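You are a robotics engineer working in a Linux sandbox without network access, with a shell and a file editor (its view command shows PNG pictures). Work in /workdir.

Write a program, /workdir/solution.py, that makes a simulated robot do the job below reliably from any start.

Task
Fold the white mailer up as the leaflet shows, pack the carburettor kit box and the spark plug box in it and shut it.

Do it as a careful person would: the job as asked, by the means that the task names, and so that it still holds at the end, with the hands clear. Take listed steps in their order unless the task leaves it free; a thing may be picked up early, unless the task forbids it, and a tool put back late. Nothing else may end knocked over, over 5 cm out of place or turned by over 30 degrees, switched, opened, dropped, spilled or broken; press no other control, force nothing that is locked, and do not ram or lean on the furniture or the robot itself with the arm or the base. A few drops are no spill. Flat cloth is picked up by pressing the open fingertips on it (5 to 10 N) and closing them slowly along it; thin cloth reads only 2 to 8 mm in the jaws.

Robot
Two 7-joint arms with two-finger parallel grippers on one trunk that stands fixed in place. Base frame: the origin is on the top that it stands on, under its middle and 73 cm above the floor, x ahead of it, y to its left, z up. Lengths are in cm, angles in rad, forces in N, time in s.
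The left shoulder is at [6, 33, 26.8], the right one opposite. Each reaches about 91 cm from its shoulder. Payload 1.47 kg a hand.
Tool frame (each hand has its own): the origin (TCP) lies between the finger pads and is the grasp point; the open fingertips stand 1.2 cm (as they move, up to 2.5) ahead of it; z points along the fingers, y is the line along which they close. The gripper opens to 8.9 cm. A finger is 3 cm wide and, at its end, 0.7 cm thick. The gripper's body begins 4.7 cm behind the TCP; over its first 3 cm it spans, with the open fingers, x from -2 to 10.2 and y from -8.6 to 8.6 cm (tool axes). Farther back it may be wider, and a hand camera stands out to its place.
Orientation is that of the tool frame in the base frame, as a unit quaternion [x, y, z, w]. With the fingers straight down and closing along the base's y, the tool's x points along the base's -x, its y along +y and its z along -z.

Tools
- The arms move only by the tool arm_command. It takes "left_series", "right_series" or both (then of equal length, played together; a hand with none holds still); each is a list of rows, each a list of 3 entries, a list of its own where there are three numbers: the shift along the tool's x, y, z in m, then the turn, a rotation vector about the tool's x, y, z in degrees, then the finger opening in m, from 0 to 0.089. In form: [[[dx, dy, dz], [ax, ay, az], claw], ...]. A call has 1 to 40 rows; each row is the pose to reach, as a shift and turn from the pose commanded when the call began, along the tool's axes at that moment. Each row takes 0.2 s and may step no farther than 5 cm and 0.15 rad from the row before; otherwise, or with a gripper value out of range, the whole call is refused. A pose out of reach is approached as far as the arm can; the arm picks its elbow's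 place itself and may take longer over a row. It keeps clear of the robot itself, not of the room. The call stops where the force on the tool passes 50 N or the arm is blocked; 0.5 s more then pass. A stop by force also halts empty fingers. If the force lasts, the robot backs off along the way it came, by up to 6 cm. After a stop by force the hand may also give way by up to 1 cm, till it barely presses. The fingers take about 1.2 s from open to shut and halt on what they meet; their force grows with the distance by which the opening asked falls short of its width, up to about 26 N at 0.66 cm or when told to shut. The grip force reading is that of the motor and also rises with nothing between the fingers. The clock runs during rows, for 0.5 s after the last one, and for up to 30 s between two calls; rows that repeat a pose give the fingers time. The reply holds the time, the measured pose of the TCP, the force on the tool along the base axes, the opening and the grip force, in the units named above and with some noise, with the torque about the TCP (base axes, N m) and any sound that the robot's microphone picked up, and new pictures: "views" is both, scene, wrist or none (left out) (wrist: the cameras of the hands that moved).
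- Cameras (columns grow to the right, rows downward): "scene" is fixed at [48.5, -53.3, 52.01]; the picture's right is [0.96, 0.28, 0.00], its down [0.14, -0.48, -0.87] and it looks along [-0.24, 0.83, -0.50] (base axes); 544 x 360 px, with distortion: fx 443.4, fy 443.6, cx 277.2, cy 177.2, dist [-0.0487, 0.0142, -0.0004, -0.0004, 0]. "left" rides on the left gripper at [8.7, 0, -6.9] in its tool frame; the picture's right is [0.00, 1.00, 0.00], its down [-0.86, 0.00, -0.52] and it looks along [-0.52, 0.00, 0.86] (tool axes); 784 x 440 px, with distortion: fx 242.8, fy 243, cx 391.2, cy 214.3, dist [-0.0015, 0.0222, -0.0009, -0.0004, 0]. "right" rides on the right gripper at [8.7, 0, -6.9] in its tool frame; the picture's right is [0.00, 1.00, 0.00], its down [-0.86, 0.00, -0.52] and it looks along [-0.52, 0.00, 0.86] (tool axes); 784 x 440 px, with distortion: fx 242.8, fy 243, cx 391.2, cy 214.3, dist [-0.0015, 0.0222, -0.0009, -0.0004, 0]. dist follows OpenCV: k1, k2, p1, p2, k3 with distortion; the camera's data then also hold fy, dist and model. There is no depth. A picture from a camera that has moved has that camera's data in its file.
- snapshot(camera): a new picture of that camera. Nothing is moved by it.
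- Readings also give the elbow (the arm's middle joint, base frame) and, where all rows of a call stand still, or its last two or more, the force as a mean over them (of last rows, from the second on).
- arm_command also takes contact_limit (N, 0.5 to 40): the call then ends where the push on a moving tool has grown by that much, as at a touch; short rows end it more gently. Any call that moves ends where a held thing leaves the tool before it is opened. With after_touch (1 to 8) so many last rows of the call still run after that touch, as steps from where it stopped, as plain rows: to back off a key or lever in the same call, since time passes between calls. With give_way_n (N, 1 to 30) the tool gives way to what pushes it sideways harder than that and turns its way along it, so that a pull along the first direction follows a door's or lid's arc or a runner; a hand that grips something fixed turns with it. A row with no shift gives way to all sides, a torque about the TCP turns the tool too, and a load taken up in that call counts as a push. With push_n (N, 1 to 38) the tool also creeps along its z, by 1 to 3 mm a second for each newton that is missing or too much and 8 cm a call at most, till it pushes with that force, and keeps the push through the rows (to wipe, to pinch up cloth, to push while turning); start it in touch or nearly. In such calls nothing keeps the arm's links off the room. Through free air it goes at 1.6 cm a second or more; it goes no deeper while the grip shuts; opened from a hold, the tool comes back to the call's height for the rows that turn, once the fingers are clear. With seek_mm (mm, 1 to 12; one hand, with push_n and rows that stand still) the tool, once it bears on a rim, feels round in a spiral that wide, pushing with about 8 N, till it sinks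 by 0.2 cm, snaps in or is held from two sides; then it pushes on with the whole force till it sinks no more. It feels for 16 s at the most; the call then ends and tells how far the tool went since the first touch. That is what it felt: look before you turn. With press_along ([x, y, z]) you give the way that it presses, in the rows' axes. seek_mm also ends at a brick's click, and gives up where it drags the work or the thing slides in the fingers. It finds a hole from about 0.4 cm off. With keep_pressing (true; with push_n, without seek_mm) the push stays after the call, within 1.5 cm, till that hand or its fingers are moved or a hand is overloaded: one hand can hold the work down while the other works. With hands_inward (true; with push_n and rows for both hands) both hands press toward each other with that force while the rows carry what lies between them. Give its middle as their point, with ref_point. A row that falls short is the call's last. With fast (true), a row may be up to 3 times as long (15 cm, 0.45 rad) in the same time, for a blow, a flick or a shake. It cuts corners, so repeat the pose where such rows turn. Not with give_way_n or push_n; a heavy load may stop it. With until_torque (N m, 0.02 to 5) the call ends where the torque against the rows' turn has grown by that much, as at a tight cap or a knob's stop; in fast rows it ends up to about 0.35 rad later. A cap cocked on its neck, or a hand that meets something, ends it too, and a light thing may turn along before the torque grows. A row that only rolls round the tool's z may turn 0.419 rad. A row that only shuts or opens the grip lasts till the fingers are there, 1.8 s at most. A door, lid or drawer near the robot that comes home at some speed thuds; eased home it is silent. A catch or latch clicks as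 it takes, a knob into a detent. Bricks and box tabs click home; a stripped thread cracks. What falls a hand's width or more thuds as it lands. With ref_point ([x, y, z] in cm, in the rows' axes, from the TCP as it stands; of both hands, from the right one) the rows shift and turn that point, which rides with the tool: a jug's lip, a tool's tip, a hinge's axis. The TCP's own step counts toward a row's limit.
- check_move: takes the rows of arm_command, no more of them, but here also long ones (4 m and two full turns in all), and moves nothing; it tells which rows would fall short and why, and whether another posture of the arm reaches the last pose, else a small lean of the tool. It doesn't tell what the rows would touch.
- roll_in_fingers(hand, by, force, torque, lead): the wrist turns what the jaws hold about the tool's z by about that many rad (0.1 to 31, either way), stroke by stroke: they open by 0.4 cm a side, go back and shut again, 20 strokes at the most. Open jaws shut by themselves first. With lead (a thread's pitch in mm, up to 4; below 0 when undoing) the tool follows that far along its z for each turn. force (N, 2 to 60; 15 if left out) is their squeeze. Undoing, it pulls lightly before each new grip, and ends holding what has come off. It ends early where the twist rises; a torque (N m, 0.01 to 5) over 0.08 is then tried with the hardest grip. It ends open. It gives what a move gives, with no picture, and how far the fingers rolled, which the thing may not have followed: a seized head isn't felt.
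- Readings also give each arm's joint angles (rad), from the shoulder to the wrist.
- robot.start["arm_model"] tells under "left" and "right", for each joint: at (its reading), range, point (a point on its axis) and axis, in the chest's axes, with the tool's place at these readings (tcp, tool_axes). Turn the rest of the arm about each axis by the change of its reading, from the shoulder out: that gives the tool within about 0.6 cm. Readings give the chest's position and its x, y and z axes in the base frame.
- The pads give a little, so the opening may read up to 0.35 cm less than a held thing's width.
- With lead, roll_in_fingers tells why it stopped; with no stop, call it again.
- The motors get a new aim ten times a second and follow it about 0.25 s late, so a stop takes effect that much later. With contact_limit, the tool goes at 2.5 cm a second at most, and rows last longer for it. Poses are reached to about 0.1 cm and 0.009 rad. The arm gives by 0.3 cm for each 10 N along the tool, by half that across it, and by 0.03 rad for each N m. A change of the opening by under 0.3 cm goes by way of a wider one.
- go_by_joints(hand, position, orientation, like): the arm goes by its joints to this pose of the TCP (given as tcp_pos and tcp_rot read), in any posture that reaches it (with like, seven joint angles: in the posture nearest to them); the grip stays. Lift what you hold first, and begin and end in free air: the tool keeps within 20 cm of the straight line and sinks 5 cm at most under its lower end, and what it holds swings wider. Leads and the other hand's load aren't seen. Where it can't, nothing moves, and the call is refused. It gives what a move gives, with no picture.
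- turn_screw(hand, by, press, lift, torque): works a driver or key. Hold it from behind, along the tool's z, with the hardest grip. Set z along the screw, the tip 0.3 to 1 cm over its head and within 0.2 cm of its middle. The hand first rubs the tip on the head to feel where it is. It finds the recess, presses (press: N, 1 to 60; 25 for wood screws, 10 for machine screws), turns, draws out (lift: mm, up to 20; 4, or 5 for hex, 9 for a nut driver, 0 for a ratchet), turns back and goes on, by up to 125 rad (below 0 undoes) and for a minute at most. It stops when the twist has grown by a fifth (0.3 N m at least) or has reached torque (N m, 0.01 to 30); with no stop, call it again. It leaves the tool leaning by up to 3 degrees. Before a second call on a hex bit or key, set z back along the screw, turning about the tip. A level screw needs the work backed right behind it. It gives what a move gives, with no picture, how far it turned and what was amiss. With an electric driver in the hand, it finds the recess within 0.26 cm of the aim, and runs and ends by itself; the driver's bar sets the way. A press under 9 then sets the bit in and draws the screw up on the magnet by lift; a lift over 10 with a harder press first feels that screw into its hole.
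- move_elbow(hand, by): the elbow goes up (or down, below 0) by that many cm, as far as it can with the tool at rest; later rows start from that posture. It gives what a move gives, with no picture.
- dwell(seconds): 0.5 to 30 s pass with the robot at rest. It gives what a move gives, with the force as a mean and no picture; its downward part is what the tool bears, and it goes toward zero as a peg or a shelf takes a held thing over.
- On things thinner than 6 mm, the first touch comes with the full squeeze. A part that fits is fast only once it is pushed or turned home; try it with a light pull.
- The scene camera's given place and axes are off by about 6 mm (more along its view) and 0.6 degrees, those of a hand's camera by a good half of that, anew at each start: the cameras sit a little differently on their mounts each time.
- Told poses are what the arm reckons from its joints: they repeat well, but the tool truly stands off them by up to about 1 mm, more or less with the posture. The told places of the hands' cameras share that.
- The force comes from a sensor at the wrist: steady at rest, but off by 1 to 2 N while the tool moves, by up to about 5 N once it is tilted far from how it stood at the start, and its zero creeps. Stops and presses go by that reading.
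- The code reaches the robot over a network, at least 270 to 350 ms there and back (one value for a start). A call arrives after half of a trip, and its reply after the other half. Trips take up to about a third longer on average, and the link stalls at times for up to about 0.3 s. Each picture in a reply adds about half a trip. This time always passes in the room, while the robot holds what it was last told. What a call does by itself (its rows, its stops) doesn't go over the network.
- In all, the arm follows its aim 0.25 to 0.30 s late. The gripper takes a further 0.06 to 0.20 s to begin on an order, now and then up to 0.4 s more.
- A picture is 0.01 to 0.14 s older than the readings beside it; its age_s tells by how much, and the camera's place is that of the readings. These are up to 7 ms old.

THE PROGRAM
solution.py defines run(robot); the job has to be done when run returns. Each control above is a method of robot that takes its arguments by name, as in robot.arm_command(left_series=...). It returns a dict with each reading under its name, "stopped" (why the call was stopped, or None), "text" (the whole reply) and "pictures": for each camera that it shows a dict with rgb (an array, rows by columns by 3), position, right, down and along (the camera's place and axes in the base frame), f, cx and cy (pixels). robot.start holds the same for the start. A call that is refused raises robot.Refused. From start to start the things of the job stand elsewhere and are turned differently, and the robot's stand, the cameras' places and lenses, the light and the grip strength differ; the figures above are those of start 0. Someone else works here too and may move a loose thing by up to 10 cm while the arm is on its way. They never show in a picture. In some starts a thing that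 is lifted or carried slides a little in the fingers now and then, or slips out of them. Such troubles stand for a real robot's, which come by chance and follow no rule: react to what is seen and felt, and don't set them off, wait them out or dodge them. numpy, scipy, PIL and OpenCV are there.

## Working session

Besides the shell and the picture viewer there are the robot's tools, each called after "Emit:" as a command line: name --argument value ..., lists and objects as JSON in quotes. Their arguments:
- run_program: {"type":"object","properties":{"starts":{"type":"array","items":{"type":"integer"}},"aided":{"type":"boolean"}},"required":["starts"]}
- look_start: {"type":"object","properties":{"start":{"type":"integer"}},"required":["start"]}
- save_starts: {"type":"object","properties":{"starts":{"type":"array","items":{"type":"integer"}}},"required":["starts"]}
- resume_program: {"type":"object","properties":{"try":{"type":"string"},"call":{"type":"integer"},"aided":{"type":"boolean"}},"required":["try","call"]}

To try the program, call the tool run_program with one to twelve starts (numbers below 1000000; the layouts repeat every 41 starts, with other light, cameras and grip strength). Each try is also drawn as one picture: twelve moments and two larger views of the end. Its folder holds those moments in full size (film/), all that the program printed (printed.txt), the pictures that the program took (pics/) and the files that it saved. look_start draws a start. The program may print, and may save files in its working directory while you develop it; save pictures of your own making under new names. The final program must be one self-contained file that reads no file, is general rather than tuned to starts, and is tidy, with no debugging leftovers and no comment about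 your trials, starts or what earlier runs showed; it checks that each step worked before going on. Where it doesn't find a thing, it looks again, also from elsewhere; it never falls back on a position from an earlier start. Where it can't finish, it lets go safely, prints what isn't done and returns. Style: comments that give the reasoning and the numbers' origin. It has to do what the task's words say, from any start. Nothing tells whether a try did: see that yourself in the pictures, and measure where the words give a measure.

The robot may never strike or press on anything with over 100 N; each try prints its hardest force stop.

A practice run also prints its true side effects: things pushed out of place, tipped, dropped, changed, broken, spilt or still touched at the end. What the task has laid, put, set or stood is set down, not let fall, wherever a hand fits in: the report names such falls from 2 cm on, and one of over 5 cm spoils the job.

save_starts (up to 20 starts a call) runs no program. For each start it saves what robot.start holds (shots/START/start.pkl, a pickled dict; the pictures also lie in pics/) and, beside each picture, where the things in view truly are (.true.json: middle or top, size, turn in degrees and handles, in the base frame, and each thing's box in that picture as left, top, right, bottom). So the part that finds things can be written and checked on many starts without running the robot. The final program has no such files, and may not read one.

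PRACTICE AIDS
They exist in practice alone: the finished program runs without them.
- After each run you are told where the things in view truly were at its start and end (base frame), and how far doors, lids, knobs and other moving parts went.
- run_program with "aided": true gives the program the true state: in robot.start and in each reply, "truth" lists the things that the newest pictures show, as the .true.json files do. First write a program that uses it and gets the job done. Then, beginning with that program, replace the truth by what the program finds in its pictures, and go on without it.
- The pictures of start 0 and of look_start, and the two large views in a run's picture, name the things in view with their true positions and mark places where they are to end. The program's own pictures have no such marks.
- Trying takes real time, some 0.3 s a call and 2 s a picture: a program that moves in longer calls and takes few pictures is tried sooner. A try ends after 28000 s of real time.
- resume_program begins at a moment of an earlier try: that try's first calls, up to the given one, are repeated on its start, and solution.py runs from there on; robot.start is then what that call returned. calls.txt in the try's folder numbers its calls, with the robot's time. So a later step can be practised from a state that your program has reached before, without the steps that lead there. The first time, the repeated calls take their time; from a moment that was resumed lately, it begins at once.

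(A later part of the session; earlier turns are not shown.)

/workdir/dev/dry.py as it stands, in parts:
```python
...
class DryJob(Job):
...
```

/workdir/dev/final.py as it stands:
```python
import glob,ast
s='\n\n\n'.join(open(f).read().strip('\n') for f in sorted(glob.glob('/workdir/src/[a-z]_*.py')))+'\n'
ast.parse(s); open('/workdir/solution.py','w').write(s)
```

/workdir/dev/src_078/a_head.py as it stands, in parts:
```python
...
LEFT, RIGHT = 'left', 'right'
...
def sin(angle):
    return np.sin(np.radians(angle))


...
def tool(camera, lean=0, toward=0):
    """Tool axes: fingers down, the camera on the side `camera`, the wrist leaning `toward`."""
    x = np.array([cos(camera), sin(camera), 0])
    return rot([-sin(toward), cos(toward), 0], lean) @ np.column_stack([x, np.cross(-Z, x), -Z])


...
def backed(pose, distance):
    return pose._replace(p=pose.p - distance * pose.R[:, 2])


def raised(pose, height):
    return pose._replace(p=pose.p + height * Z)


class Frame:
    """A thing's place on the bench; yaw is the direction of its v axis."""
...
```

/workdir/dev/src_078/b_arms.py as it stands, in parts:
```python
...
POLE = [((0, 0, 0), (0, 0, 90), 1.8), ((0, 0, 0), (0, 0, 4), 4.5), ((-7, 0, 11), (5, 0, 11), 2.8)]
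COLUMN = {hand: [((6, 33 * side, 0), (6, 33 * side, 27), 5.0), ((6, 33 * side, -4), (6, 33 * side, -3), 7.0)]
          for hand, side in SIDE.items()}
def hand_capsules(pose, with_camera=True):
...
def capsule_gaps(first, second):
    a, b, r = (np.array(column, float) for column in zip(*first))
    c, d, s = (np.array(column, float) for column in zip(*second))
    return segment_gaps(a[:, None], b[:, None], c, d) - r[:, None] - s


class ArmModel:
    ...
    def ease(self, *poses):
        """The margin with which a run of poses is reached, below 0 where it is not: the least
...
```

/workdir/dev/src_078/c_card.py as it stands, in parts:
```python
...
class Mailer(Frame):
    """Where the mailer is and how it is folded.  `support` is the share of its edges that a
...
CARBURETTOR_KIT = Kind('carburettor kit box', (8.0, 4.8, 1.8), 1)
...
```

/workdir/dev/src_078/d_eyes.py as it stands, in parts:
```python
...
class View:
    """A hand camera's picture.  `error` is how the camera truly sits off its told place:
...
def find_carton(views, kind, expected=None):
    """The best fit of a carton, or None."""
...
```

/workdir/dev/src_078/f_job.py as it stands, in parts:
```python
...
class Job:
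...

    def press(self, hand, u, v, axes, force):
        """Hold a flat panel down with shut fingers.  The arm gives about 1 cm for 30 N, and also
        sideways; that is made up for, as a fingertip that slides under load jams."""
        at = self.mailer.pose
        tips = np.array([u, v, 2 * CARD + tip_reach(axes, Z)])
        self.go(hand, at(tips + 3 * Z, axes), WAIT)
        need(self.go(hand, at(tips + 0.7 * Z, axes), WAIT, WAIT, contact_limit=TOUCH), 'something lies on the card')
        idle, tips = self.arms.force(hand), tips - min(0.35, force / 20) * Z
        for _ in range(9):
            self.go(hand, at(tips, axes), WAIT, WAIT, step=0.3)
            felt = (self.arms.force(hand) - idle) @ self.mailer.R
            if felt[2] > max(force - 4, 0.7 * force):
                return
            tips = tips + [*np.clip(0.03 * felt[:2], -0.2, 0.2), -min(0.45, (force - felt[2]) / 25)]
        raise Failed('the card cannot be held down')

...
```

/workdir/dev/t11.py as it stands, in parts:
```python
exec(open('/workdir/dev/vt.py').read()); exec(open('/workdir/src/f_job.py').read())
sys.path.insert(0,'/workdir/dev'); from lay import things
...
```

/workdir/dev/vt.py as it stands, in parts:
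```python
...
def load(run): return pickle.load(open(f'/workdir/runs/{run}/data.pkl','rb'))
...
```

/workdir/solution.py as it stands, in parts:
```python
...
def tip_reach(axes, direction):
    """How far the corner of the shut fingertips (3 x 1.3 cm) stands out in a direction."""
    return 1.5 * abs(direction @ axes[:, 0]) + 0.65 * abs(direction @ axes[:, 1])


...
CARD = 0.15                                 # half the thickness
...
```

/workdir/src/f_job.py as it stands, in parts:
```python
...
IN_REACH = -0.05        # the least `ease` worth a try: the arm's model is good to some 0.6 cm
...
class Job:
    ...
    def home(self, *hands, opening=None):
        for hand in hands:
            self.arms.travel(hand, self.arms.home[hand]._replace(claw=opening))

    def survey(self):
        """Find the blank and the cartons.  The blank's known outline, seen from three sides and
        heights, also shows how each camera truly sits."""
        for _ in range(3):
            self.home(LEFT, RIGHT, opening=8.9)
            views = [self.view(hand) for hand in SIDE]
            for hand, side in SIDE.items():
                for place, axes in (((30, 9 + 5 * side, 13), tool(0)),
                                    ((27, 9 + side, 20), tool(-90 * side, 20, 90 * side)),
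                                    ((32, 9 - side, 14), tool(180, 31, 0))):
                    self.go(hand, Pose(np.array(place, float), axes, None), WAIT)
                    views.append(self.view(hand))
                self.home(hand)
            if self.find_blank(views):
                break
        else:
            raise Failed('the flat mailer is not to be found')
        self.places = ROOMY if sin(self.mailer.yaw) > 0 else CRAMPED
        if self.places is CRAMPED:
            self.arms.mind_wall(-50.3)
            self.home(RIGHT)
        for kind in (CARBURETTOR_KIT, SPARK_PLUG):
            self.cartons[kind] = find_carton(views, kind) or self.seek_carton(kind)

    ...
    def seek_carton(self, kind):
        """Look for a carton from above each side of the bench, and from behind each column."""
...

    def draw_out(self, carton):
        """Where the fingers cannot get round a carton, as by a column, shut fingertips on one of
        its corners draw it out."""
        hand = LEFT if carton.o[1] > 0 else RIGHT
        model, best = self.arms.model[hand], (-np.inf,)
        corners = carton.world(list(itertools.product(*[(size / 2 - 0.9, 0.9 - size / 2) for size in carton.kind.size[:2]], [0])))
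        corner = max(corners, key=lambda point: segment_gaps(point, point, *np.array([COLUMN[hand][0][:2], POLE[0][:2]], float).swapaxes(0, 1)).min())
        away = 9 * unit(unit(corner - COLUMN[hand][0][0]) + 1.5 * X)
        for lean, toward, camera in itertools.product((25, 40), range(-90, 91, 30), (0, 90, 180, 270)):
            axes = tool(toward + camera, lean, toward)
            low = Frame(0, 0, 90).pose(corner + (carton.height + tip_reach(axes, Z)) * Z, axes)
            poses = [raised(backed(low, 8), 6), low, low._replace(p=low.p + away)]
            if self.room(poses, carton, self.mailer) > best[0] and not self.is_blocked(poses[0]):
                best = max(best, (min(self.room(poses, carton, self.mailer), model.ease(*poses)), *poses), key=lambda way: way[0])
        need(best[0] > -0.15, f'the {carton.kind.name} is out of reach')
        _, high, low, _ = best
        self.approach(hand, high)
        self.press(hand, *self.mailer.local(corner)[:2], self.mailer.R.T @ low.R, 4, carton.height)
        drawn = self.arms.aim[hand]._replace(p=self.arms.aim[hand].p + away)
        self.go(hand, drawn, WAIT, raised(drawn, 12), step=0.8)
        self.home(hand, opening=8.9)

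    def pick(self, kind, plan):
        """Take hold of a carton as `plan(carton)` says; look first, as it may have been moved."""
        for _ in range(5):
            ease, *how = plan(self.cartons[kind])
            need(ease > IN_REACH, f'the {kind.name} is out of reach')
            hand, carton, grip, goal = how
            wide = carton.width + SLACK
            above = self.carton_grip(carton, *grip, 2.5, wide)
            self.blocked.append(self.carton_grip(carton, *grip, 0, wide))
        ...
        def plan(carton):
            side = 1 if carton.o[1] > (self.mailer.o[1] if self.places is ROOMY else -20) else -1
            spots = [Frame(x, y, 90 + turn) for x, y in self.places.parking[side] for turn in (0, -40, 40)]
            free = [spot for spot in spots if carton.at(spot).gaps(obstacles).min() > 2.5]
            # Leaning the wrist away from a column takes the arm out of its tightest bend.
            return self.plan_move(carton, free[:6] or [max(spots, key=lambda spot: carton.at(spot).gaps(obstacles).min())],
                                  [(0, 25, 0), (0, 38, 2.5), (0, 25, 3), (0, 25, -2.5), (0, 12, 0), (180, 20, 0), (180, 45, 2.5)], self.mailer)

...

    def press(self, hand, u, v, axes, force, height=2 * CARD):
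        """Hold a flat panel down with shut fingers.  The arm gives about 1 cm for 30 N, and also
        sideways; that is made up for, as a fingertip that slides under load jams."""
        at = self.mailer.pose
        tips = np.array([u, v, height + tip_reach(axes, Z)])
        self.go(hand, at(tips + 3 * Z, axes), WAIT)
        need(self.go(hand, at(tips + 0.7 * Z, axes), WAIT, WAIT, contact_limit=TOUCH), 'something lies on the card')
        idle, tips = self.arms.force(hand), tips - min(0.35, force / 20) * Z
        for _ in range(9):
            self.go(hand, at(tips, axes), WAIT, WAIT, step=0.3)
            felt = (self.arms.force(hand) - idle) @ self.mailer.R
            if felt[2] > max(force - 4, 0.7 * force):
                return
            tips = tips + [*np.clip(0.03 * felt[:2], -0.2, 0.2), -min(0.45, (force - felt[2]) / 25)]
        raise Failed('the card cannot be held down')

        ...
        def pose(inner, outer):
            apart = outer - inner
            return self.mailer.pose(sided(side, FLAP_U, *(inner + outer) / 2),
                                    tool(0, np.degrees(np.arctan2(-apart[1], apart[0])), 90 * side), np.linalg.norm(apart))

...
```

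```bash
cd /workdir; cat > dev/x2.py <<'E'
import json,cv2
exec(open('/workdir/dev/dry.py').read().split("if __name__")[0])
j=DryJob(Mailer(26.8,2.5,100,{})); j.home(LEFT,RIGHT,opening=8.9)
p=json.load(open('/workdir/runs/078_start43/pics/040_left.json')); p['rgb']=cv2.imread('/workdir/runs/078_start43/pics/040_left.png')[...,::-1].copy()
for k in ('position','right','down','along'): p[k]=np.array(p[k])
c=find_carton([View(LEFT,p,POLE,np.zeros(6))],CARBURETTOR_KIT); print(c.o,c.yaw,c.support)
m=j.arms.model[LEFT]
def e(c,u,lean,cam,w):
    low=c.pose([u,0,0.4+1.5*sin(lean)],tool(cam,lean,0),w,w)
    return m.ease(backed(raised(low,5.5),10),raised(low,2.5),low), capsule_gaps(hand_capsules(low),COLUMN[LEFT]).min()
for turn in (0,90,180,270):
    k=Frame(*c.o[:2],c.yaw+turn)
    for lean in (25,38,50,60):
        for u in ((0,2.5,3.5) if turn%180==0 else (0,1.5,2.2)):
            r=e(k,u,lean,0,6.8 if turn%180==0 else 8.9)
            if r[0]>-.5: print(turn,lean,u,np.round(r,2))
E
python dev/x2.py
```

```text
Traceback (most recent call last):
  File "/workdir/dev/x2.py", line 6, in <module>
    c=find_carton([View(LEFT,p,POLE,np.zeros(6))],CARBURETTOR_KIT); print(c.o,c.yaw,c.support)
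                                                                          ^^^
AttributeError: 'NoneType' object has no attribute 'o'
```

```bash
cd /workdir; sed -i 's/View(LEFT,p,POLE,/View(LEFT,p,POLE+COLUMN[LEFT],/; s/; print(c.o,c.yaw,c.support)/; print(c and (c.o,c.yaw,c.support)); c=c or Carton(11.8,32.1,160,CARBURETTOR_KIT)/' dev/x2.py; python dev/x2.py; cat runs/078_start43/pics/040_left.json | head -c 600
```

```text
(array([11.90112987, 32.43703929,  0.        ]), np.float64(-23.99884534772647), np.float32(0.48851308))
90 25 0 [-0.33 -0.27]
90 25 1.5 [-0.22  0.8 ]
90 25 2.2 [-0.17  1.34]
90 38 0 [-0.29  0.1 ]
90 38 1.5 [-0.18  1.16]
90 38 2.2 [-0.13  1.7 ]
90 50 0 [-0.27  0.34]
90 50 1.5 [-0.15  1.46]
90 50 2.2 [-0.1  2. ]
90 60 0 [-0.26  0.38]
90 60 1.5 [-0.14  1.59]
90 60 2.2 [-0.08  2.19]
180 25 2.5 [-0.46 -1.62]
180 25 3.5 [-0.38 -0.81]
180 38 2.5 [-0.44 -1.45]
180 38 3.5 [-0.35 -0.52]
180 50 2.5 [-0.43 -1.27]
180 50 3.5 [-0.33 -0.34]
180 60 2.5 [-0.41 -1.12]
180 60 3.5 [-0.32 -0.18]
{"position": [38.68, 35.85, 30.99], "right": [-0.001, -1.0, 0.0013], "down": [-0.8567, 0.0015, 0.5158], "along": [-0.5158, -0.0005, -0.8567], "f": 242.8, "cx": 391.2, "cy": 214.3, "fy": 243.0, "dist": [-0.0015, 0.0222, -0.0009, -0.0004, 0], "model": "radial", "age_s": 0.034}
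```

```bash
cd /workdir; cp -r src dev/src_079; python - <<'E'
s=open('src/f_job.py').read()
a=s.index("    def draw_out(self, carton):"); b=s.index("    def pick(self, kind, plan):")
s=s[:a]+s[b:]
old="""        for _ in range(3):
            if plan(self.cartons[kind])[0] > IN_REACH:
                break
            self.draw_out(self.cartons[kind])
            self.cartons[kind] = self.seek_carton(kind)
"""
assert old in s; s=s.replace(old,"")
s=s.replace("def press(self, hand, u, v, axes, force, height=2 * CARD):","def press(self, hand, u, v, axes, force):").replace("tips = np.array([u, v, height + tip_reach(axes, Z)])","tips = np.array([u, v, 2 * CARD + tip_reach(axes, Z)])")
open('src/f_job.py','w').write(s)
E
diff -r dev/src_078 src; python dev/final.py; python -m pyflakes solution.py 2>&1 | head; grep -n "draw_out\|truth\|open(" solution.py; wc -l solution.py; cp -r src dev/src_080
```

```text
diff -r dev/src_078/f_job.py src/f_job.py
25a26,27
> TRAY = {'front': 85, 'back': 89.5, **dict.fromkeys(itertools.product(('outer', 'top', 'inner', 'front ear', 'back ear'), HAND), 90)}
> IN_REACH = -0.05        # the least `ease` worth a try: the arm's model is good to some 0.6 cm
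200c202,212
<     def plan_move(self, carton, goals, grips, enough=0.25):
---
>     @staticmethod
>     def clear_of_tray(poses, tray):
>         """How far a hand keeps from the mailer's standing parts; a brush on the lid tips it over."""
>         points = [(point, point, 0.5) for point in tray.world(tray.edges()[::3]) if point[2] > 1]
>         return min(capsule_gaps(hand_capsules(pose), points).min() for pose in poses) if points else np.inf
> 
>     def room(self, poses, carton, tray):
>         """The margin, on the scale of `ease`, that a hand has near a carton."""
>         return min(0.13 + min(self.clear_of_clutter(pose, carton) for pose in poses) / 25, self.clear_of_tray(poses, tray) / 10)
> 
>     def plan_move(self, carton, goals, grips, tray, enough=0.25):
209c221
<             pick = [backed(raised(low, 2.5), 10), raised(low, 2.5), low]
---
>             pick = [backed(raised(low, 5.5), 10)._replace(claw=8.9), raised(low, 2.5), low]
212c224
<             room = 0.13 + min(self.clear_of_clutter(pose, carton) for pose in pick) / 25
---
>             room = self.room(pick, carton, tray)
216c228,230
<                 ease = min(room, model.ease(*pick, *[self.carton_grip(place, *grip, 2) for place in self.carton_way(start, goal)[::-7][::-1]]))
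---
>                 low_way = self.carton_way(start, self.beside(carton, tray) if goal.near(tray, HALF_WIDTH, 1) else goal)
>                 ease = min(room, self.clear_of_tray([self.carton_grip(place, *grip, 2) for place in low_way], tray) / 10,
>                            model.ease(*pick, *[self.carton_grip(place, *grip, 2) for place in self.carton_way(start, goal)[::-7][::-1]]))
226,227c240,242
<             ease, hand, carton, grip, goal = plan(self.cartons[kind])
<             need(ease > -0.05, f'the {kind.name} is out of reach')
---
>             ease, *how = plan(self.cartons[kind])
>             need(ease > IN_REACH, f'the {kind.name} is out of reach')
>             hand, carton, grip, goal = how
285c300
<                                   [(0, 25, 0), (0, 38, 2.5), (0, 25, 3), (0, 25, -2.5), (0, 12, 0), (180, 20, 0), (180, 45, 2.5)])
---
>                                   [(0, 25, 0), (0, 38, 2.5), (0, 25, 3), (0, 25, -2.5), (0, 12, 0), (180, 20, 0), (180, 45, 2.5)], self.mailer)
299c314
<                 if carton.gaps(self.swept()).min() > 1.5 and self.packing_plan(carton, self.places.pack)[0] > 0.15:
---
>                 if carton.gaps(self.swept()).min() > 1.5 and self.packing_plan(carton, self.mailer.at(self.places.pack, TRAY))[0] > 0.15:
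308a324,328
>     @staticmethod
>     def beside(carton, tray):
>         """Where a carton rises to go in: on its own side of the tray, in front of the wings."""
>         return carton.at(Frame(*tray.world(sided(np.sign(tray.local(carton.o)[1]), 4, 19, 0))[:2], tray.yaw))
> 
311c331
<         return self.plan_move(carton, [self.packed(carton.kind, tray)], [(0, 28, -1), (0, 18, -1)])
---
>         return self.plan_move(carton, [self.packed(carton.kind, tray)], [(0, 28, -1), (0, 18, -1)], tray)
328,332c348,350
<         hand, carton, grip, goal = self.pick(kind, lambda carton: self.packing_plan(carton, self.mailer))
<         # The carton travels low, in case it slips.  It rises beside the tray, in front of the
<         # wings, and goes over the side wall with 2 cm to spare.
<         side = np.sign(self.mailer.local(carton.o)[1])
<         beside = carton.at(Frame(*self.mailer.world(sided(side, 4, 19, 0))[:2], goal.yaw))
---
>         hand, carton, grip, _ = self.pick(kind, lambda carton: self.packing_plan(carton, self.mailer))
>         # The carton travels low, in case it slips, and goes over the side wall with 2 cm to spare.
>         beside = self.beside(carton, self.mailer)
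801c819
<         self.mailer = self.mailer.bent({'front': 85, 'back': 89.5})
---
>         self.mailer = self.mailer.bent(TRAY)
diff -r dev/src_078/z_run.py src/z_run.py
12c12
< TRIES = 5
---
> TRIES = 7
python3.13: No module named pyflakes
1715 solution.py
```

```bash
cd /workdir; sed -n '455,945p' src/f_job.py
```

```text
            pivot[0] = max(pivot[0], 15)
            stroke = self.plan_stroke(pivot + np.array([[0, 0, 0], [1, -3, 0], [3, -5, 0]]))
            if not stroke:
                return
            pivot, hand, poses, pin = stroke
            holder = HAND[-SIDE[hand]]
            self.approach(holder, raised(pin, 11))
            self.approach(hand, raised(poses[0], 12))
            self.press(holder, *self.mailer.local(pivot)[:2], self.mailer.R.T @ pin.R, 4)
            self.go(hand, raised(poses[0], 3), WAIT)
            if not self.go(hand, raised(poses[0], 0.6), WAIT, WAIT, *poses, WAIT, step=2, contact_limit=2 * TOUCH):
                self.blocked.append(raised(poses[0], 12))
            self.arms.together({name: [raised(self.arms.aim[name], 12), WAIT] for name in SIDE})
            # The fingers may have slipped over the edge at any point of their way.
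            *guesses, self.mailer = (self.turned_blank(pivot, angle) for angle in range(0, 10 * len(poses) - 19, 5))
            self.look(LEFT, RIGHT, guesses=guesses)
            self.home(hand, holder)
        raise Failed('the blank does not turn')

    def outer_pad(self, side, point, lean):
        """The pad of the outer of two open fingers at a point before the front wall's edge."""
        return self.mailer.pose(point - 1.6 * slope(-lean), rot(Y, lean) @ tool(-90 * side), 3.2)

    def pry(self, side, height, first_lean, plan):
        """Push the pad against the front wall's cut edge and take the edge up by friction.
        `plan` lists the wall's angle, the hand's lean and the push along the wall."""
        hand, hinge, radius, angle, lean = HAND[side], sided(side, HALF_DEPTH, PRY_V, height), 5.7, 0, first_lean
        self.go(hand, *[self.outer_pad(side, sided(side, 12.6, PRY_V, z), lean) for z in (3, 0.7)], WAIT, WAIT)
        idle = self.arms.force(hand) @ self.mailer.R
        self.go(hand, self.outer_pad(side, sided(side, 12.6, PRY_V, height), lean), WAIT,
                self.outer_pad(side, hinge + radius * X, lean), WAIT, WAIT, step=0.3)
        for new_angle, new_lean, push in plan:
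            excess = self.push_on(hand, slope(angle)) - idle @ slope(angle) - push
            new_radius = min(6.2, radius + np.clip(0.05 * excess, -0.25, 0.25))
            self.go(hand, *[self.outer_pad(side, hinge + np.interp(f, [0, 0.5], [radius, new_radius]) * slope(angle + (new_angle - angle) * f),
                                           lean + (new_lean - lean) * f) for f in (0.25, 0.5, 0.75, 1)], step=0.7)
            angle, lean, radius = new_angle, new_lean, new_radius

    def front_grip(self, fold, v, lean=0, opening=0, side=1):
        """A hand on the front wall, 3.4 cm deep, leaning toward its own side."""
        return self.mailer.bent({'front': fold}).pinch('front', sided(side, HALF_DEPTH + 2.9, v, CARD),
                                                       rot(Y, 90) @ tool(-90 * side, lean, 90 * side), opening)

    def plan_prying(self):
        """The side whose hand pries, and how the other presses, in line with the push, so that
        the arms do not meet.  An upright press is the firmest, so those come first."""
        best = (-np.inf,)
        for side in HAND:
            prying = [self.outer_pad(side, sided(side, 15, PRY_V, 12), 6), self.outer_pad(side, sided(side, 11, PRY_V, 0), 6),
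                      self.front_grip(50, PRY_V, 0, 3, side)]
            reach = self.arms.model[HAND[side]].ease(*prying)
            for (lean, toward), camera in itertools.product(((10, 180), (20, 180), (20, 225), (20, 250), (30, 225), (30, 250),
                                                             (30, 275), (20, 275), (20, 100)), (90, 270)):
                hold = sided(side, -2.5, PRY_V, 0), tool(camera * side, lean, toward * side)
                low, high = (self.mailer.pose(hold[0] + z * Z, hold[1]) for z in (1, 12))
                ease = min(reach, self.arms.model[HAND[-side]].ease(high, low),
                           *[self.arms.gap_between({HAND[side]: a, HAND[-side]: b}) / 25 for a, b in zip(prying, (high, low, low))])
                if ease > best[0] and not self.is_blocked(high):
                    best = (ease, side, *hold)
                if best[0] > 0.15:
                    return best
        return best

    def pry_front_wall(self):
        """Flat card cannot be pinched: one hand holds the floor down, the other pries.  Gives
        the hand that then has the wall."""
        planned = self.mailer
        ease, side, hold, axes = self.plan_prying()
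        need(ease > -0.1, 'the front wall is out of reach')
        hand, holder = HAND[side], HAND[-side]
        self.blocked.append(planned.pose(hold + 12 * Z, axes))
        self.arms.travel(holder, self.blocked[-1])
        self.arms.travel(hand, self.outer_pad(side, sided(side, 15, PRY_V, 12), 6))
        self.press(holder, *hold[:2], axes, 28)
        self.blocked.pop()
        need(self.look(LEFT, RIGHT).near(planned, 1.5, 8), 'the mailer has been moved')
        # The first lift leaves the edge high enough for the fingertip to get under it.
        self.pry(side, 0.05, 6, [(6, 6, 11), (16, 6, 11), (26, 6, 11)])
        self.go(hand, *[self.outer_pad(side, sided(side, u, PRY_V, 1.6), lean) for u, lean in ((11.2, 10), (12.6, 15))])
        self.pry(side, 0.25, 15, [(7, 18, 9), (17, 30, 8), (30, 42, 5)])
        self.go(hand, self.outer_pad(side, sided(side, HALF_DEPTH, PRY_V, CARD) + 4.6 * slope(36), 45),
                self.front_grip(50, PRY_V, 0, 3, side), self.front_grip(50, PRY_V, 0, 0, side), WAIT, step=1)
        need(self.pinches(hand), 'the front wall did not come up')
        self.mailer = self.mailer.bent({'front': 50})
        self.go(holder, raised(self.arms.aim[holder], 12))
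        self.home(holder)
        return hand

    def take_front_wall(self, v, lean):
        self.take_hold('the front wall', [LEFT], lambda _, opening: self.front_grip(self.mailer.folds['front'], v, lean, opening),
                       3.2, 8, loose=['front', 'back'] if self.mailer.folds.get('back', 0) > 20 else ['front'])

    def crease_walls(self):
        """A crease springs back by half of its deepest fold.  So the floor is swung right over
        the back wall, which lies on the bench with the lid; laid flat again, it leaves the back
        wall standing at some 70 degrees.  The front wall is overbent likewise."""
        spread = self.places.spread
        # With the front wall upright, its ear clears the left column.
        self.bend(LEFT, 'front', 84)
        self.slide(LEFT, *self.places.lead_in, spread)
        aside = spread.pose([-21, -19, 13], tool(270, 30, 215))
        self.arms.travel(RIGHT, aside)
        mailer = self.look(RIGHT, LEFT)
        need(self.pinches(LEFT) and mailer.near(spread, 3, 10), 'the front wall slipped out of the fingers')
        held, front, back = self.arms.aim[LEFT], mailer.folds['front'], mailer.folds.get('back', 0)

        def swing(start, end):
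            # The front wall bends the other way meanwhile, which keeps the hand within reach.
            # Past upright, the hand bears down a little, so that the crease cannot slide away.
            bent = [(a, mailer.bent({'front': np.interp(a, [0, 40, 100, 145], [front, 15, -18, -23])})) for a in steps(start, end, 6)]
            return [raised(mailer.swung(mailer.riding('front', held, state), [-HALF_DEPTH, 0, CARD], -Y, a),
                           np.interp(a, [90, 112, 145], [0, -0.25, 0])) for a, state in bent]

        # The right hand holds the back wall down; leaning this way, its wrist stays bent.
        axes = tool(270, 50, 215)
        self.go(LEFT, WAIT, *swing(0, back))
        self.go(RIGHT, mailer.pose([-15, -7, 5], axes))
        self.press(RIGHT, -10.2, -5, axes, 15)
        self.go(LEFT, *swing(back, 112))
        self.go(RIGHT, mailer.pose([-15, -7, 5], axes), aside)
        self.home(RIGHT)
        self.go(LEFT, *swing(112, 145))
        self.arms.dwell(20)
        # The lid stays flat till it is out from under the pole's foot.
        down, way = swing(145, 80), mailer.way_to(mailer, *self.places.lead_out)
        self.go(LEFT, *down, *[mailer.carried(down[-1], frame) for frame in way],
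                *[mailer.carried(pose, way[-1]) for pose in swing(80, 0) + [held]])
        self.mailer = mailer.at(way[-1], {'back': 70})
        self.bend(LEFT, 'front', 112)
        self.arms.dwell(2)
        self.bend(LEFT, 'front', 84)

    def raise_walls(self):
        # Below 45 degrees there is no room for a finger under the wall.
        if self.mailer.folds.get('front', 0) < 45:
            self.make_room()
            self.turn_blank()
            if self.pry_front_wall() == RIGHT:
                # Creased, the wall stays up for the left hand to take over.
                self.slide(RIGHT, self.places.hand_over)
                self.bend(RIGHT, 'front', 105)
                self.arms.dwell(2)
                self.bend(RIGHT, 'front', 54)
                self.let_go(RIGHT, 3)
                self.home(RIGHT)
        if not self.pinches(LEFT):
            self.take_front_wall(PRY_V, 0)
        self.crease_walls()
        self.slide(LEFT, self.places.work[-1])
        self.bend(LEFT, 'front', 58)
        need(self.pinches(LEFT), 'the front wall slipped out of the fingers')
        self.let_go(LEFT, 3.2, 8)
        self.go(RIGHT, self.lookout(-1), WAIT)
        need(self.look(RIGHT, LEFT, loose=['back', 'front']).folds['back'] > 65, 'the back wall does not stay up')

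    def hold_front_upright(self):
        """The left hand takes the wall's +v end, to leave the -v side to the other hand."""
        self.take_front_wall(5.3, 25)
        if not self.mailer.near(self.places.work[-1], 1.5, 4):
            self.slide(LEFT, self.places.work[-1])
        # Past upright, the front wall would be in the way of the side walls' tops.
        self.bend(LEFT, 'front', 90)
        self.bend(LEFT, 'front', 86)
        self.go(RIGHT, self.lookout(-1), WAIT)
        self.look(RIGHT, LEFT, loose=['back'])

    # ------------------------------------------------------------ the ears

    def lookout(self, side):
        """From here a hand sees its side of the mailer, and comes down to it."""
        return self.mailer.pose(sided(side, -3, 20, 13), tool(0, 42, 90 * side))

    def ear_path(self, side, wall, first, last):
        """Shut fingertips push an ear round its crease, 3.4 cm out from it."""
        front = 1 if wall == 'front' else -1
        up, inward = (slope(self.mailer.folds[wall] + a) * [front, 1, 1] for a in (0, 90))
        hinge, path = sided(side, HALF_DEPTH * front, EAR_HINGE, CARD) + 2.6 * up, []
        for angle in np.r_[first, steps(first, last, 13)]:
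            # The hand leans outward, and off the lid while it is at the back.
            axes = rot(Y, np.interp(angle, [50, 110], [10, 25]) * (front < 0)) \
                @ tool(0, np.interp(angle, [65, 140], [50 - 5 * front, 22]), 90 * side)
            along = cos(angle) * side * Y + sin(angle) * inward
            outer = sin(angle) * side * Y - cos(angle) * inward
            path.append(self.mailer.pose(hinge + 3.4 * along + (CARD + tip_reach(axes, outer)) * outer, axes))
        return path

    def fold_ears(self, side, back_fold):
        """Folded nearly flat against its wall, an ear springs back to about square."""
        hand, axes = HAND[side], tool(0, 48, 90 * side)

        def at(u, v, z):
            return self.mailer.pose(sided(side, u, v, z), axes)

        back, front = self.ear_path(side, 'back', -12, back_fold), self.ear_path(side, 'front', -12, 170)
        self.go(hand, at(-9, 18, 4), *back)
        self.arms.dwell(2)
        self.go(hand, *back[-2:5:-1], at(0, 17, 5), at(9, 17, 4), *front)
        self.arms.dwell(2)
        self.go(hand, *front[-2:5:-1], at(FLAP_U, 15, 5))
        self.mailer = self.mailer.bent({('back ear', side): back_fold / 2, ('front ear', side): 85})

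    def ear_grip(self, u, z, width=2 * CARD, opening=0):
        return self.mailer.pose([u, -EAR_HINGE - 0.55 * (width > 1), z], tool(0, 20, 0), width, opening)

    def clasp_ears(self):
        """The right hand pinches both ears of its side at once, the back ear drawn down till the
        back wall is upright.  That holds both walls up and frees the left hand."""
        self.fold_ears(-1, 140)
        ears = [('back ear', -1), ('front ear', -1)]
        self.go(RIGHT, self.lookout(-1), WAIT)
        back = self.look(RIGHT, LEFT, loose=['back'] + ears).folds['back']
        need(back > 63, 'the back wall has sunk back')
        # The ear's tip sinks by 1 cm for each 13 degrees that the wall rises.
        u, z = -1.3, 1.6 + (90 - back) / 13
        self.go(RIGHT, self.mailer.pose([2, -14, 10], tool(0, 20, 0), 5), self.ear_grip(u + 2.5, z + 6, 5, 5), WAIT,
                self.ear_grip(u, z, 5, 5), WAIT, self.ear_grip(u, z), WAIT, WAIT)
        need(self.pinches(RIGHT), 'the ears are not in the fingers')
        sink = (87.5 - back) / 13
        u, z = u + 0.8 * sink, z - sink
        self.go(RIGHT, self.ear_grip(u + 0.1, z - 0.7), WAIT, WAIT, self.ear_grip(u, z - 0.2), WAIT, step=0.25)
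        self.mailer = self.mailer.bent({'back': 87, 'front': 87, **dict.fromkeys(ears, 90)})
        self.let_go(LEFT, 2.5)

    def true_up_walls(self):
        """The side wall's top only fits between the front and back walls if neither leans
        inward, and its tab only latches with the back wall above 82 degrees."""
        for _ in range(4):
            need(self.pinches(RIGHT), 'the ears slipped out of the fingers')
            folds = self.look(LEFT, RIGHT, loose=['back', 'front']).folds
            need(min(folds['back'], folds['front']) > 76, 'an ear slipped out of the fingers')
            # Seen from inside, the front wall can read 3 degrees too steep.
            steepest = max(folds['back'], folds['front'] - 3)
            if steepest < 91 and folds['back'] > 84:
                return
            self.go(RIGHT, raised(self.arms.aim[RIGHT], (steepest - 88) / 13), WAIT, WAIT)
        need(steepest < 93 and folds['back'] > 82, 'the front and back walls do not stand upright')

    # ------------------------------------------------------------ the sides

    def raise_flap(self, side):
        """The holding hand tips the mailer by 6 degrees, so that a fingertip gets under the
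        flap's end; the fingertip then swings the whole flap upright."""
        hand, holder, axes = HAND[side], HAND[-side], tool(0, 45, 90 * side)
        held = self.arms.aim[holder]

        def at(v, z):
            return self.mailer.pose(sided(side, FLAP_U, v, z), axes)

        arc = []
        for angle in steps(5, 90, 9):
            under = sided(side, 0, sin(angle), -cos(angle))
            clear = CARD + tip_reach(axes, under)
            arc.append(at(HALF_WIDTH + 11.5 * cos(angle) + clear * sin(angle), CARD + 11.5 * sin(angle) - clear * cos(angle)))
        self.go(hand, at(26, 7), at(25, 1.1))
        self.go(holder, self.mailer.swung(held, sided(side, 0, -12, 0), side * X, 6))
        self.go(hand, at(21, 1.1))
        self.arms.together({hand: arc[:1] * 3, holder: [held]})
        self.go(hand, *arc[1:], *[at(*place) for place in ((9.9, 11), (8.5, 10), (7, 8.95))])

    def jaws(self, side, *rows):
        """A path of the open fingers across a side flap.  Each row: v and z of the inner
        fingertip, then of the outer."""
        def pose(inner, outer):
            apart = outer - inner
            return self.mailer.pose(sided(side, FLAP_U, *(inner + outer) / 2),
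                                    tool(0, np.degrees(np.arctan2(-apart[1], apart[0])), 90 * side), np.linalg.norm(apart))

        rows = np.array(rows, float)
        return [pose(row[:2], row[2:]) for a, b in zip(rows, rows[1:])
                for row in np.linspace(a, b, int(np.abs(b - a).max() / 0.7) + 2)[1:]]

    def roll_flap(self, side):
        """The fingers come astride the flap.  The outer one keeps the outer wall upright while
        the inner one rolls the rest over the ears and down."""
        hand, astride = HAND[side], (7, 8.95, 10.5, 5.45)
        if self.is_curled(side):
            self.go(hand, *self.jaws(side, (20, 16, 23.5, 12.5), (20, 13, 23.5, 7), (13, 8.5, 17, 2.5), (9.5, 9.5, 13.5, 4), astride), WAIT)
        else:
            self.raise_flap(side)
            self.go(hand, *self.jaws(side, (7, 8.95, 7.02, 8.93), astride), WAIT, WAIT, WAIT)
        # Should the tab not latch, the flap springs back to this curl.
        self.mailer = self.mailer.bent({('outer', side): 45, ('top', side): 49, ('inner', side): 55})
        # Rolling takes a few newtons; far more means that the flap has caught on a wall.
        need(self.go(hand, *self.jaws(side, astride, (6, 6.8, 9.6, 3.7), (5.8, 5, 9.55, 3.4), (6.2, 3.2, 9.55, 3.2)), contact_limit=30),
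             f'the {hand} side wall jams on its way down')

    def is_curled(self, side):
        return ('inner', side) in self.mailer.folds

    def astride(self, side, z, width, opening=None, u=-2):
        """Astride a side wall with the outer pad on its outer face, leaning off the lid."""
        return self.mailer.pose(sided(side, u, 9.48 - width / 2, z), tool(0, 26, 0), width, opening)

    def press_top(self, side, width, force, idle):
        """With the fingers this deep, the palm bears on the side wall's top."""
        z = 1.6 - force / 45
        for _ in range(3):
            self.go(HAND[side], self.astride(side, z, width), WAIT, WAIT, step=0.2)
            missing = force - (self.push_on(HAND[side], Z) - idle)
            if missing < 4:
                break
            z -= min(0.5, missing / 24)

    def latch(self, side):
        """Squeeze the inner wall upright, then press the top down till the tab clicks home."""
        hand = HAND[side]
        self.arms.heard = ''
        self.go(hand, self.astride(side, 3, 3.4), self.astride(side, 1.9, 3.4), WAIT, step=1.5)
        idle = self.push_on(hand, Z)
        for _ in range(5):
            self.go(hand, self.astride(side, 1.9, 2.4), WAIT, WAIT)
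            self.press_top(side, 2.4, 25, idle)
            self.go(hand, self.astride(side, 1.9, 2.4), WAIT, self.astride(side, 1.9, 1.1), self.astride(side, 1.9, 0.95, 0), WAIT, WAIT, step=0.25)
            self.go(hand, self.astride(side, 1.9, 1.4), WAIT, WAIT)
            self.press_top(side, 1.4, 28, idle)
            self.go(hand, self.astride(side, 2, 0.95, 1.5), WAIT)
            if 'click' in self.arms.heard:
                self.mailer = self.mailer.bent({(name, side): 90 for name in ('outer', 'top', 'inner', 'front ear', 'back ear')})
                return
        raise Failed(f"the {hand} side wall's tab does not click into its slot")

    def first_side(self):
        self.hold_front_upright()
        self.clasp_ears()
        self.go(LEFT, self.places.work[1].pose([-3, 28, 17.5], tool(0, 10, 90)))
        self.slide(RIGHT, self.places.work[1])
        self.go(LEFT, self.lookout(1), WAIT)
        self.true_up_walls()
        if not self.is_curled(1):
            self.fold_ears(1, 170)
        self.roll_flap(1)
        self.latch(1)
        # The left hand takes over at the finished wall, which now keeps the front and the back up.
        self.go(LEFT, self.astride(1, 2.2, 0.95, 0), WAIT, WAIT)
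        self.let_go(RIGHT, 3)
        self.go(RIGHT, self.places.work[-1].pose([-3, -24, 16], tool(0, 20, -90)))
        self.mailer = self.mailer.bent({'front': 86, 'back': 88, ('back ear', -1): 72, ('front ear', -1): 85})

    def take_side_wall(self, u, z):
        self.take_hold('the side wall', [LEFT], lambda side, opening: self.astride(side, z, 0.95, opening, u), 4, 11, 0.85)

    def restore(self, frame):
        """Slide the tray back to its place if it has been moved."""
        if not self.mailer.near(frame, 2.5, 8):
            self.take_side_wall(2, 3.2)
            self.slide(LEFT, frame)
            self.let_go(LEFT, 3)
            self.home(LEFT)

    def second_side(self):
        if not self.pinches(LEFT, 0.85):
            self.take_side_wall(-2, 2.2)
        self.slide(LEFT, self.places.work[-1])
        self.go(RIGHT, self.lookout(-1), WAIT)
        self.look(RIGHT, LEFT, loose=['back', 'front', ('back ear', -1), ('front ear', -1)])
        need(self.pinches(LEFT, 0.85), 'the side wall slipped out of the fingers')
        if not self.is_curled(-1):
            # The back ear could not be overbent enough while its wall leant back.
            axes, path = tool(0, 48, -90), self.ear_path(-1, 'back', 60, 170)
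            self.go(RIGHT, *[self.mailer.pose(point, axes) for point in ((0, -17, 9), (-1, -15, 3.5))], *path)
            self.arms.dwell(2)
            self.go(RIGHT, *path[-2::-1], self.mailer.pose([FLAP_U, -15, 5], axes))
        self.roll_flap(-1)
        self.latch(-1)
        self.mailer = self.mailer.bent(TRAY)
        self.arms.together({hand: [self.astride(side, 2.2, 0.95, 4), WAIT, WAIT, backed(self.astride(side, 2.2, 0.95, 4), 12)]
                            for hand, side in SIDE.items()})

    # ------------------------------------------------------------ the lid

    def tuck_grip(self, opening=0):
        """The right hand pinches the tuck from its -v end."""
        return self.mailer.pinch('tuck', [-25.6, -4.8, CARD], np.column_stack([X, -Z, Y]), opening)

    def crease_tuck(self):
        """The left hand holds the tray, which is too light to stand against the crease."""
        self.take_side_wall(2, 3.2)
        self.slide(LEFT, self.places.tuck)
        self.take_hold('the tuck', [RIGHT], lambda _, opening: self.tuck_grip(opening), 3.5, 9)
        # Leaning the lid forward first keeps the hand's camera away from the pole.
        states = [{'lid': a} for a in steps(self.mailer.folds.get('lid', 0), 26, 6)] \
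            + [{'back': 90, 'lid': 26 - a / 5, 'tuck': a} for a in steps(self.mailer.folds.get('tuck', 0), 84, 7)] \
            + [{'back': 91, 'lid': 10, 'tuck': a} for a in steps(84, 40, 7)]
        self.carry(RIGHT, 'tuck', *[self.mailer.bent(folds) for folds in states])
        need(self.pinches(RIGHT), 'the tuck slipped out of the fingers')
        self.let_go(RIGHT, 3)
        self.go(RIGHT, self.arms.gate.get(RIGHT, self.arms.home[RIGHT])._replace(claw=3.5))
        self.mailer = self.mailer.bent({'lid': 7, 'tuck': 39})
        self.slide(LEFT, self.places.square)
        self.let_go(LEFT, 3, 8)
        self.home(LEFT, RIGHT, opening=3.5)

    def wing_grip(self, side, opening=0):
        """A hand pinches a wing from the lid's free end, with its camera outward."""
        return self.mailer.pinch(('wing', side), sided(side, -17.85, WING_HINGE + 3.5, CARD),
                                 rot(Y, -90) @ tool(90 * side, 10, 90 * side), opening)

    def carry_by_wings(self, *goals):
        self.arms.together({hand: [self.mailer.riding(('wing', side), self.arms.aim[hand], goal) for goal in goals]
                            for hand, side in SIDE.items()})
        self.mailer = goals[-1]

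    def enter_wings(self):
        """Both hands fold their wings a little past square and lower the lid by them, till the
        wings' round edges are between the side walls."""
        self.restore(self.places.square)
        self.take_hold('a wing', [LEFT, RIGHT], self.wing_grip, 3.5, 7, loose=['lid', 'tuck'])
        lid, wing = self.mailer.folds['lid'], self.mailer.folds.get(('wing', 1), 0)

        def state(lid_fold, wing_fold):
            return self.mailer.bent({'lid': lid_fold, ('wing', 1): wing_fold, ('wing', -1): wing_fold, 'tuck': 32})

        self.carry_by_wings(*[state(np.interp(a, [wing, 96], [lid, 6]), a) for a in steps(wing, 96, 7)],
                            *[state(a, np.interp(a, [30, 45], [96, 92])) for a in steps(6, 45, 5)])
        self.carry_by_wings(*[self.mailer.at(frame) for frame in self.mailer.way_to(self.places.shut)])
        need(self.pinches(LEFT) and self.pinches(RIGHT), 'a wing slipped out of the fingers')

    def lid_point(self, lid, v=0):
        """On the lid's outer face, 2.5 cm behind the tuck's crease."""
        return self.mailer.bent({'lid': lid}).point_on('lid', [-18.9, v, 0])

    def over_tuck(self, lid, tuck, out=4.5, v=0):
        """The open right hand astride the tuck's crease: one fingertip on the lid, the other
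        `out` cm along the tuck.  Closing it folds the tuck with nothing inside the box."""
        rear = self.lid_point(lid, v)
        apart = self.mailer.bent({'lid': lid, 'tuck': tuck}).point_on('tuck', [-21.4 - out, v, 0]) - rear
        axes = rot(Y, np.degrees(np.arctan2(-apart[2], apart[0]))) @ tool(270, 20, 270)
        return backed(self.mailer.pose(rear + apart / 2, axes, np.linalg.norm(apart)), 1.5 * sin(20))

    def thumb(self, lid, width=7):
        """The rear fingertip alone on the lid."""
        pose = self.mailer.pose(self.lid_point(lid) + slope(-35) * width / 2, rot(Y, 35) @ tool(270, 20, 270), width)
        return backed(pose, 1.5 * sin(20))

    def backstop(self, u, v=0, z=4.5):
        return self.mailer.pose([u, v, z], rot(Y, -8) @ tool(75, 14, 90))

    def shut_lid(self):
        self.enter_wings()
        at = self.mailer.pose
        over = self.over_tuck(44, 32, v=-1.5)
        self.let_go(RIGHT, 1.6, 4)
        self.go(RIGHT, at([8, -15, 14], tool(0, 45, 0), 2), at([4, -10, 20], tool(300, 20, 330), 6.5), backed(over, 4), over, WAIT)
        # Folding the tuck pushes the box backward, so the left hand stands behind it.
        self.let_go(LEFT, 1.6, 4)
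        self.go(LEFT, at([8, 17, 14], tool(0, 45, 0), 2), at([-3, 17, 14], tool(50, 5, 45)),
                self.backstop(-9, 9, 11), self.backstop(-8), self.backstop(-6.5), WAIT)
        # The tuck's tip passes behind the front wall at 114 degrees, with the lid near 60.
        self.go(RIGHT, *[self.over_tuck(np.interp(a, [90, 114], [45, 46]), a, v=np.interp(a, [32, 60], [-1.5, 0])) for a in steps(32, 114, 5)], WAIT)
        self.go(RIGHT, *[self.over_tuck(a, np.interp(a, [57, 67], [114, 106]), np.interp(a, [51, 67], [4.5, 2.6])) for a in steps(46, 67, 3)], WAIT)
        self.go(RIGHT, self.thumb(68, 6), WAIT, *[self.thumb(a) for a in steps(68, 84, 4)], WAIT)
        idle = self.push_on(RIGHT, Z)
        for lid in (89, 92, 95, 97):
            self.go(RIGHT, self.thumb(lid), WAIT, WAIT)
            if self.push_on(RIGHT, Z) - idle > 8:
                break
        self.go(RIGHT, raised(self.thumb(89), 12))
        self.go(LEFT, self.backstop(-8), self.backstop(-9, 9, 11), at([-3, 17, 16], tool(50, 5, 45)), WAIT)
        self.mailer = self.mailer.bent({'lid': 90, 'tuck': 88, ('wing', 1): 89, ('wing', -1): 89})
        shut = self.look(LEFT, RIGHT, loose=['lid']).folds['lid'] > 85
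        self.home(LEFT, RIGHT)
        need(shut, 'the lid does not stay shut')
```

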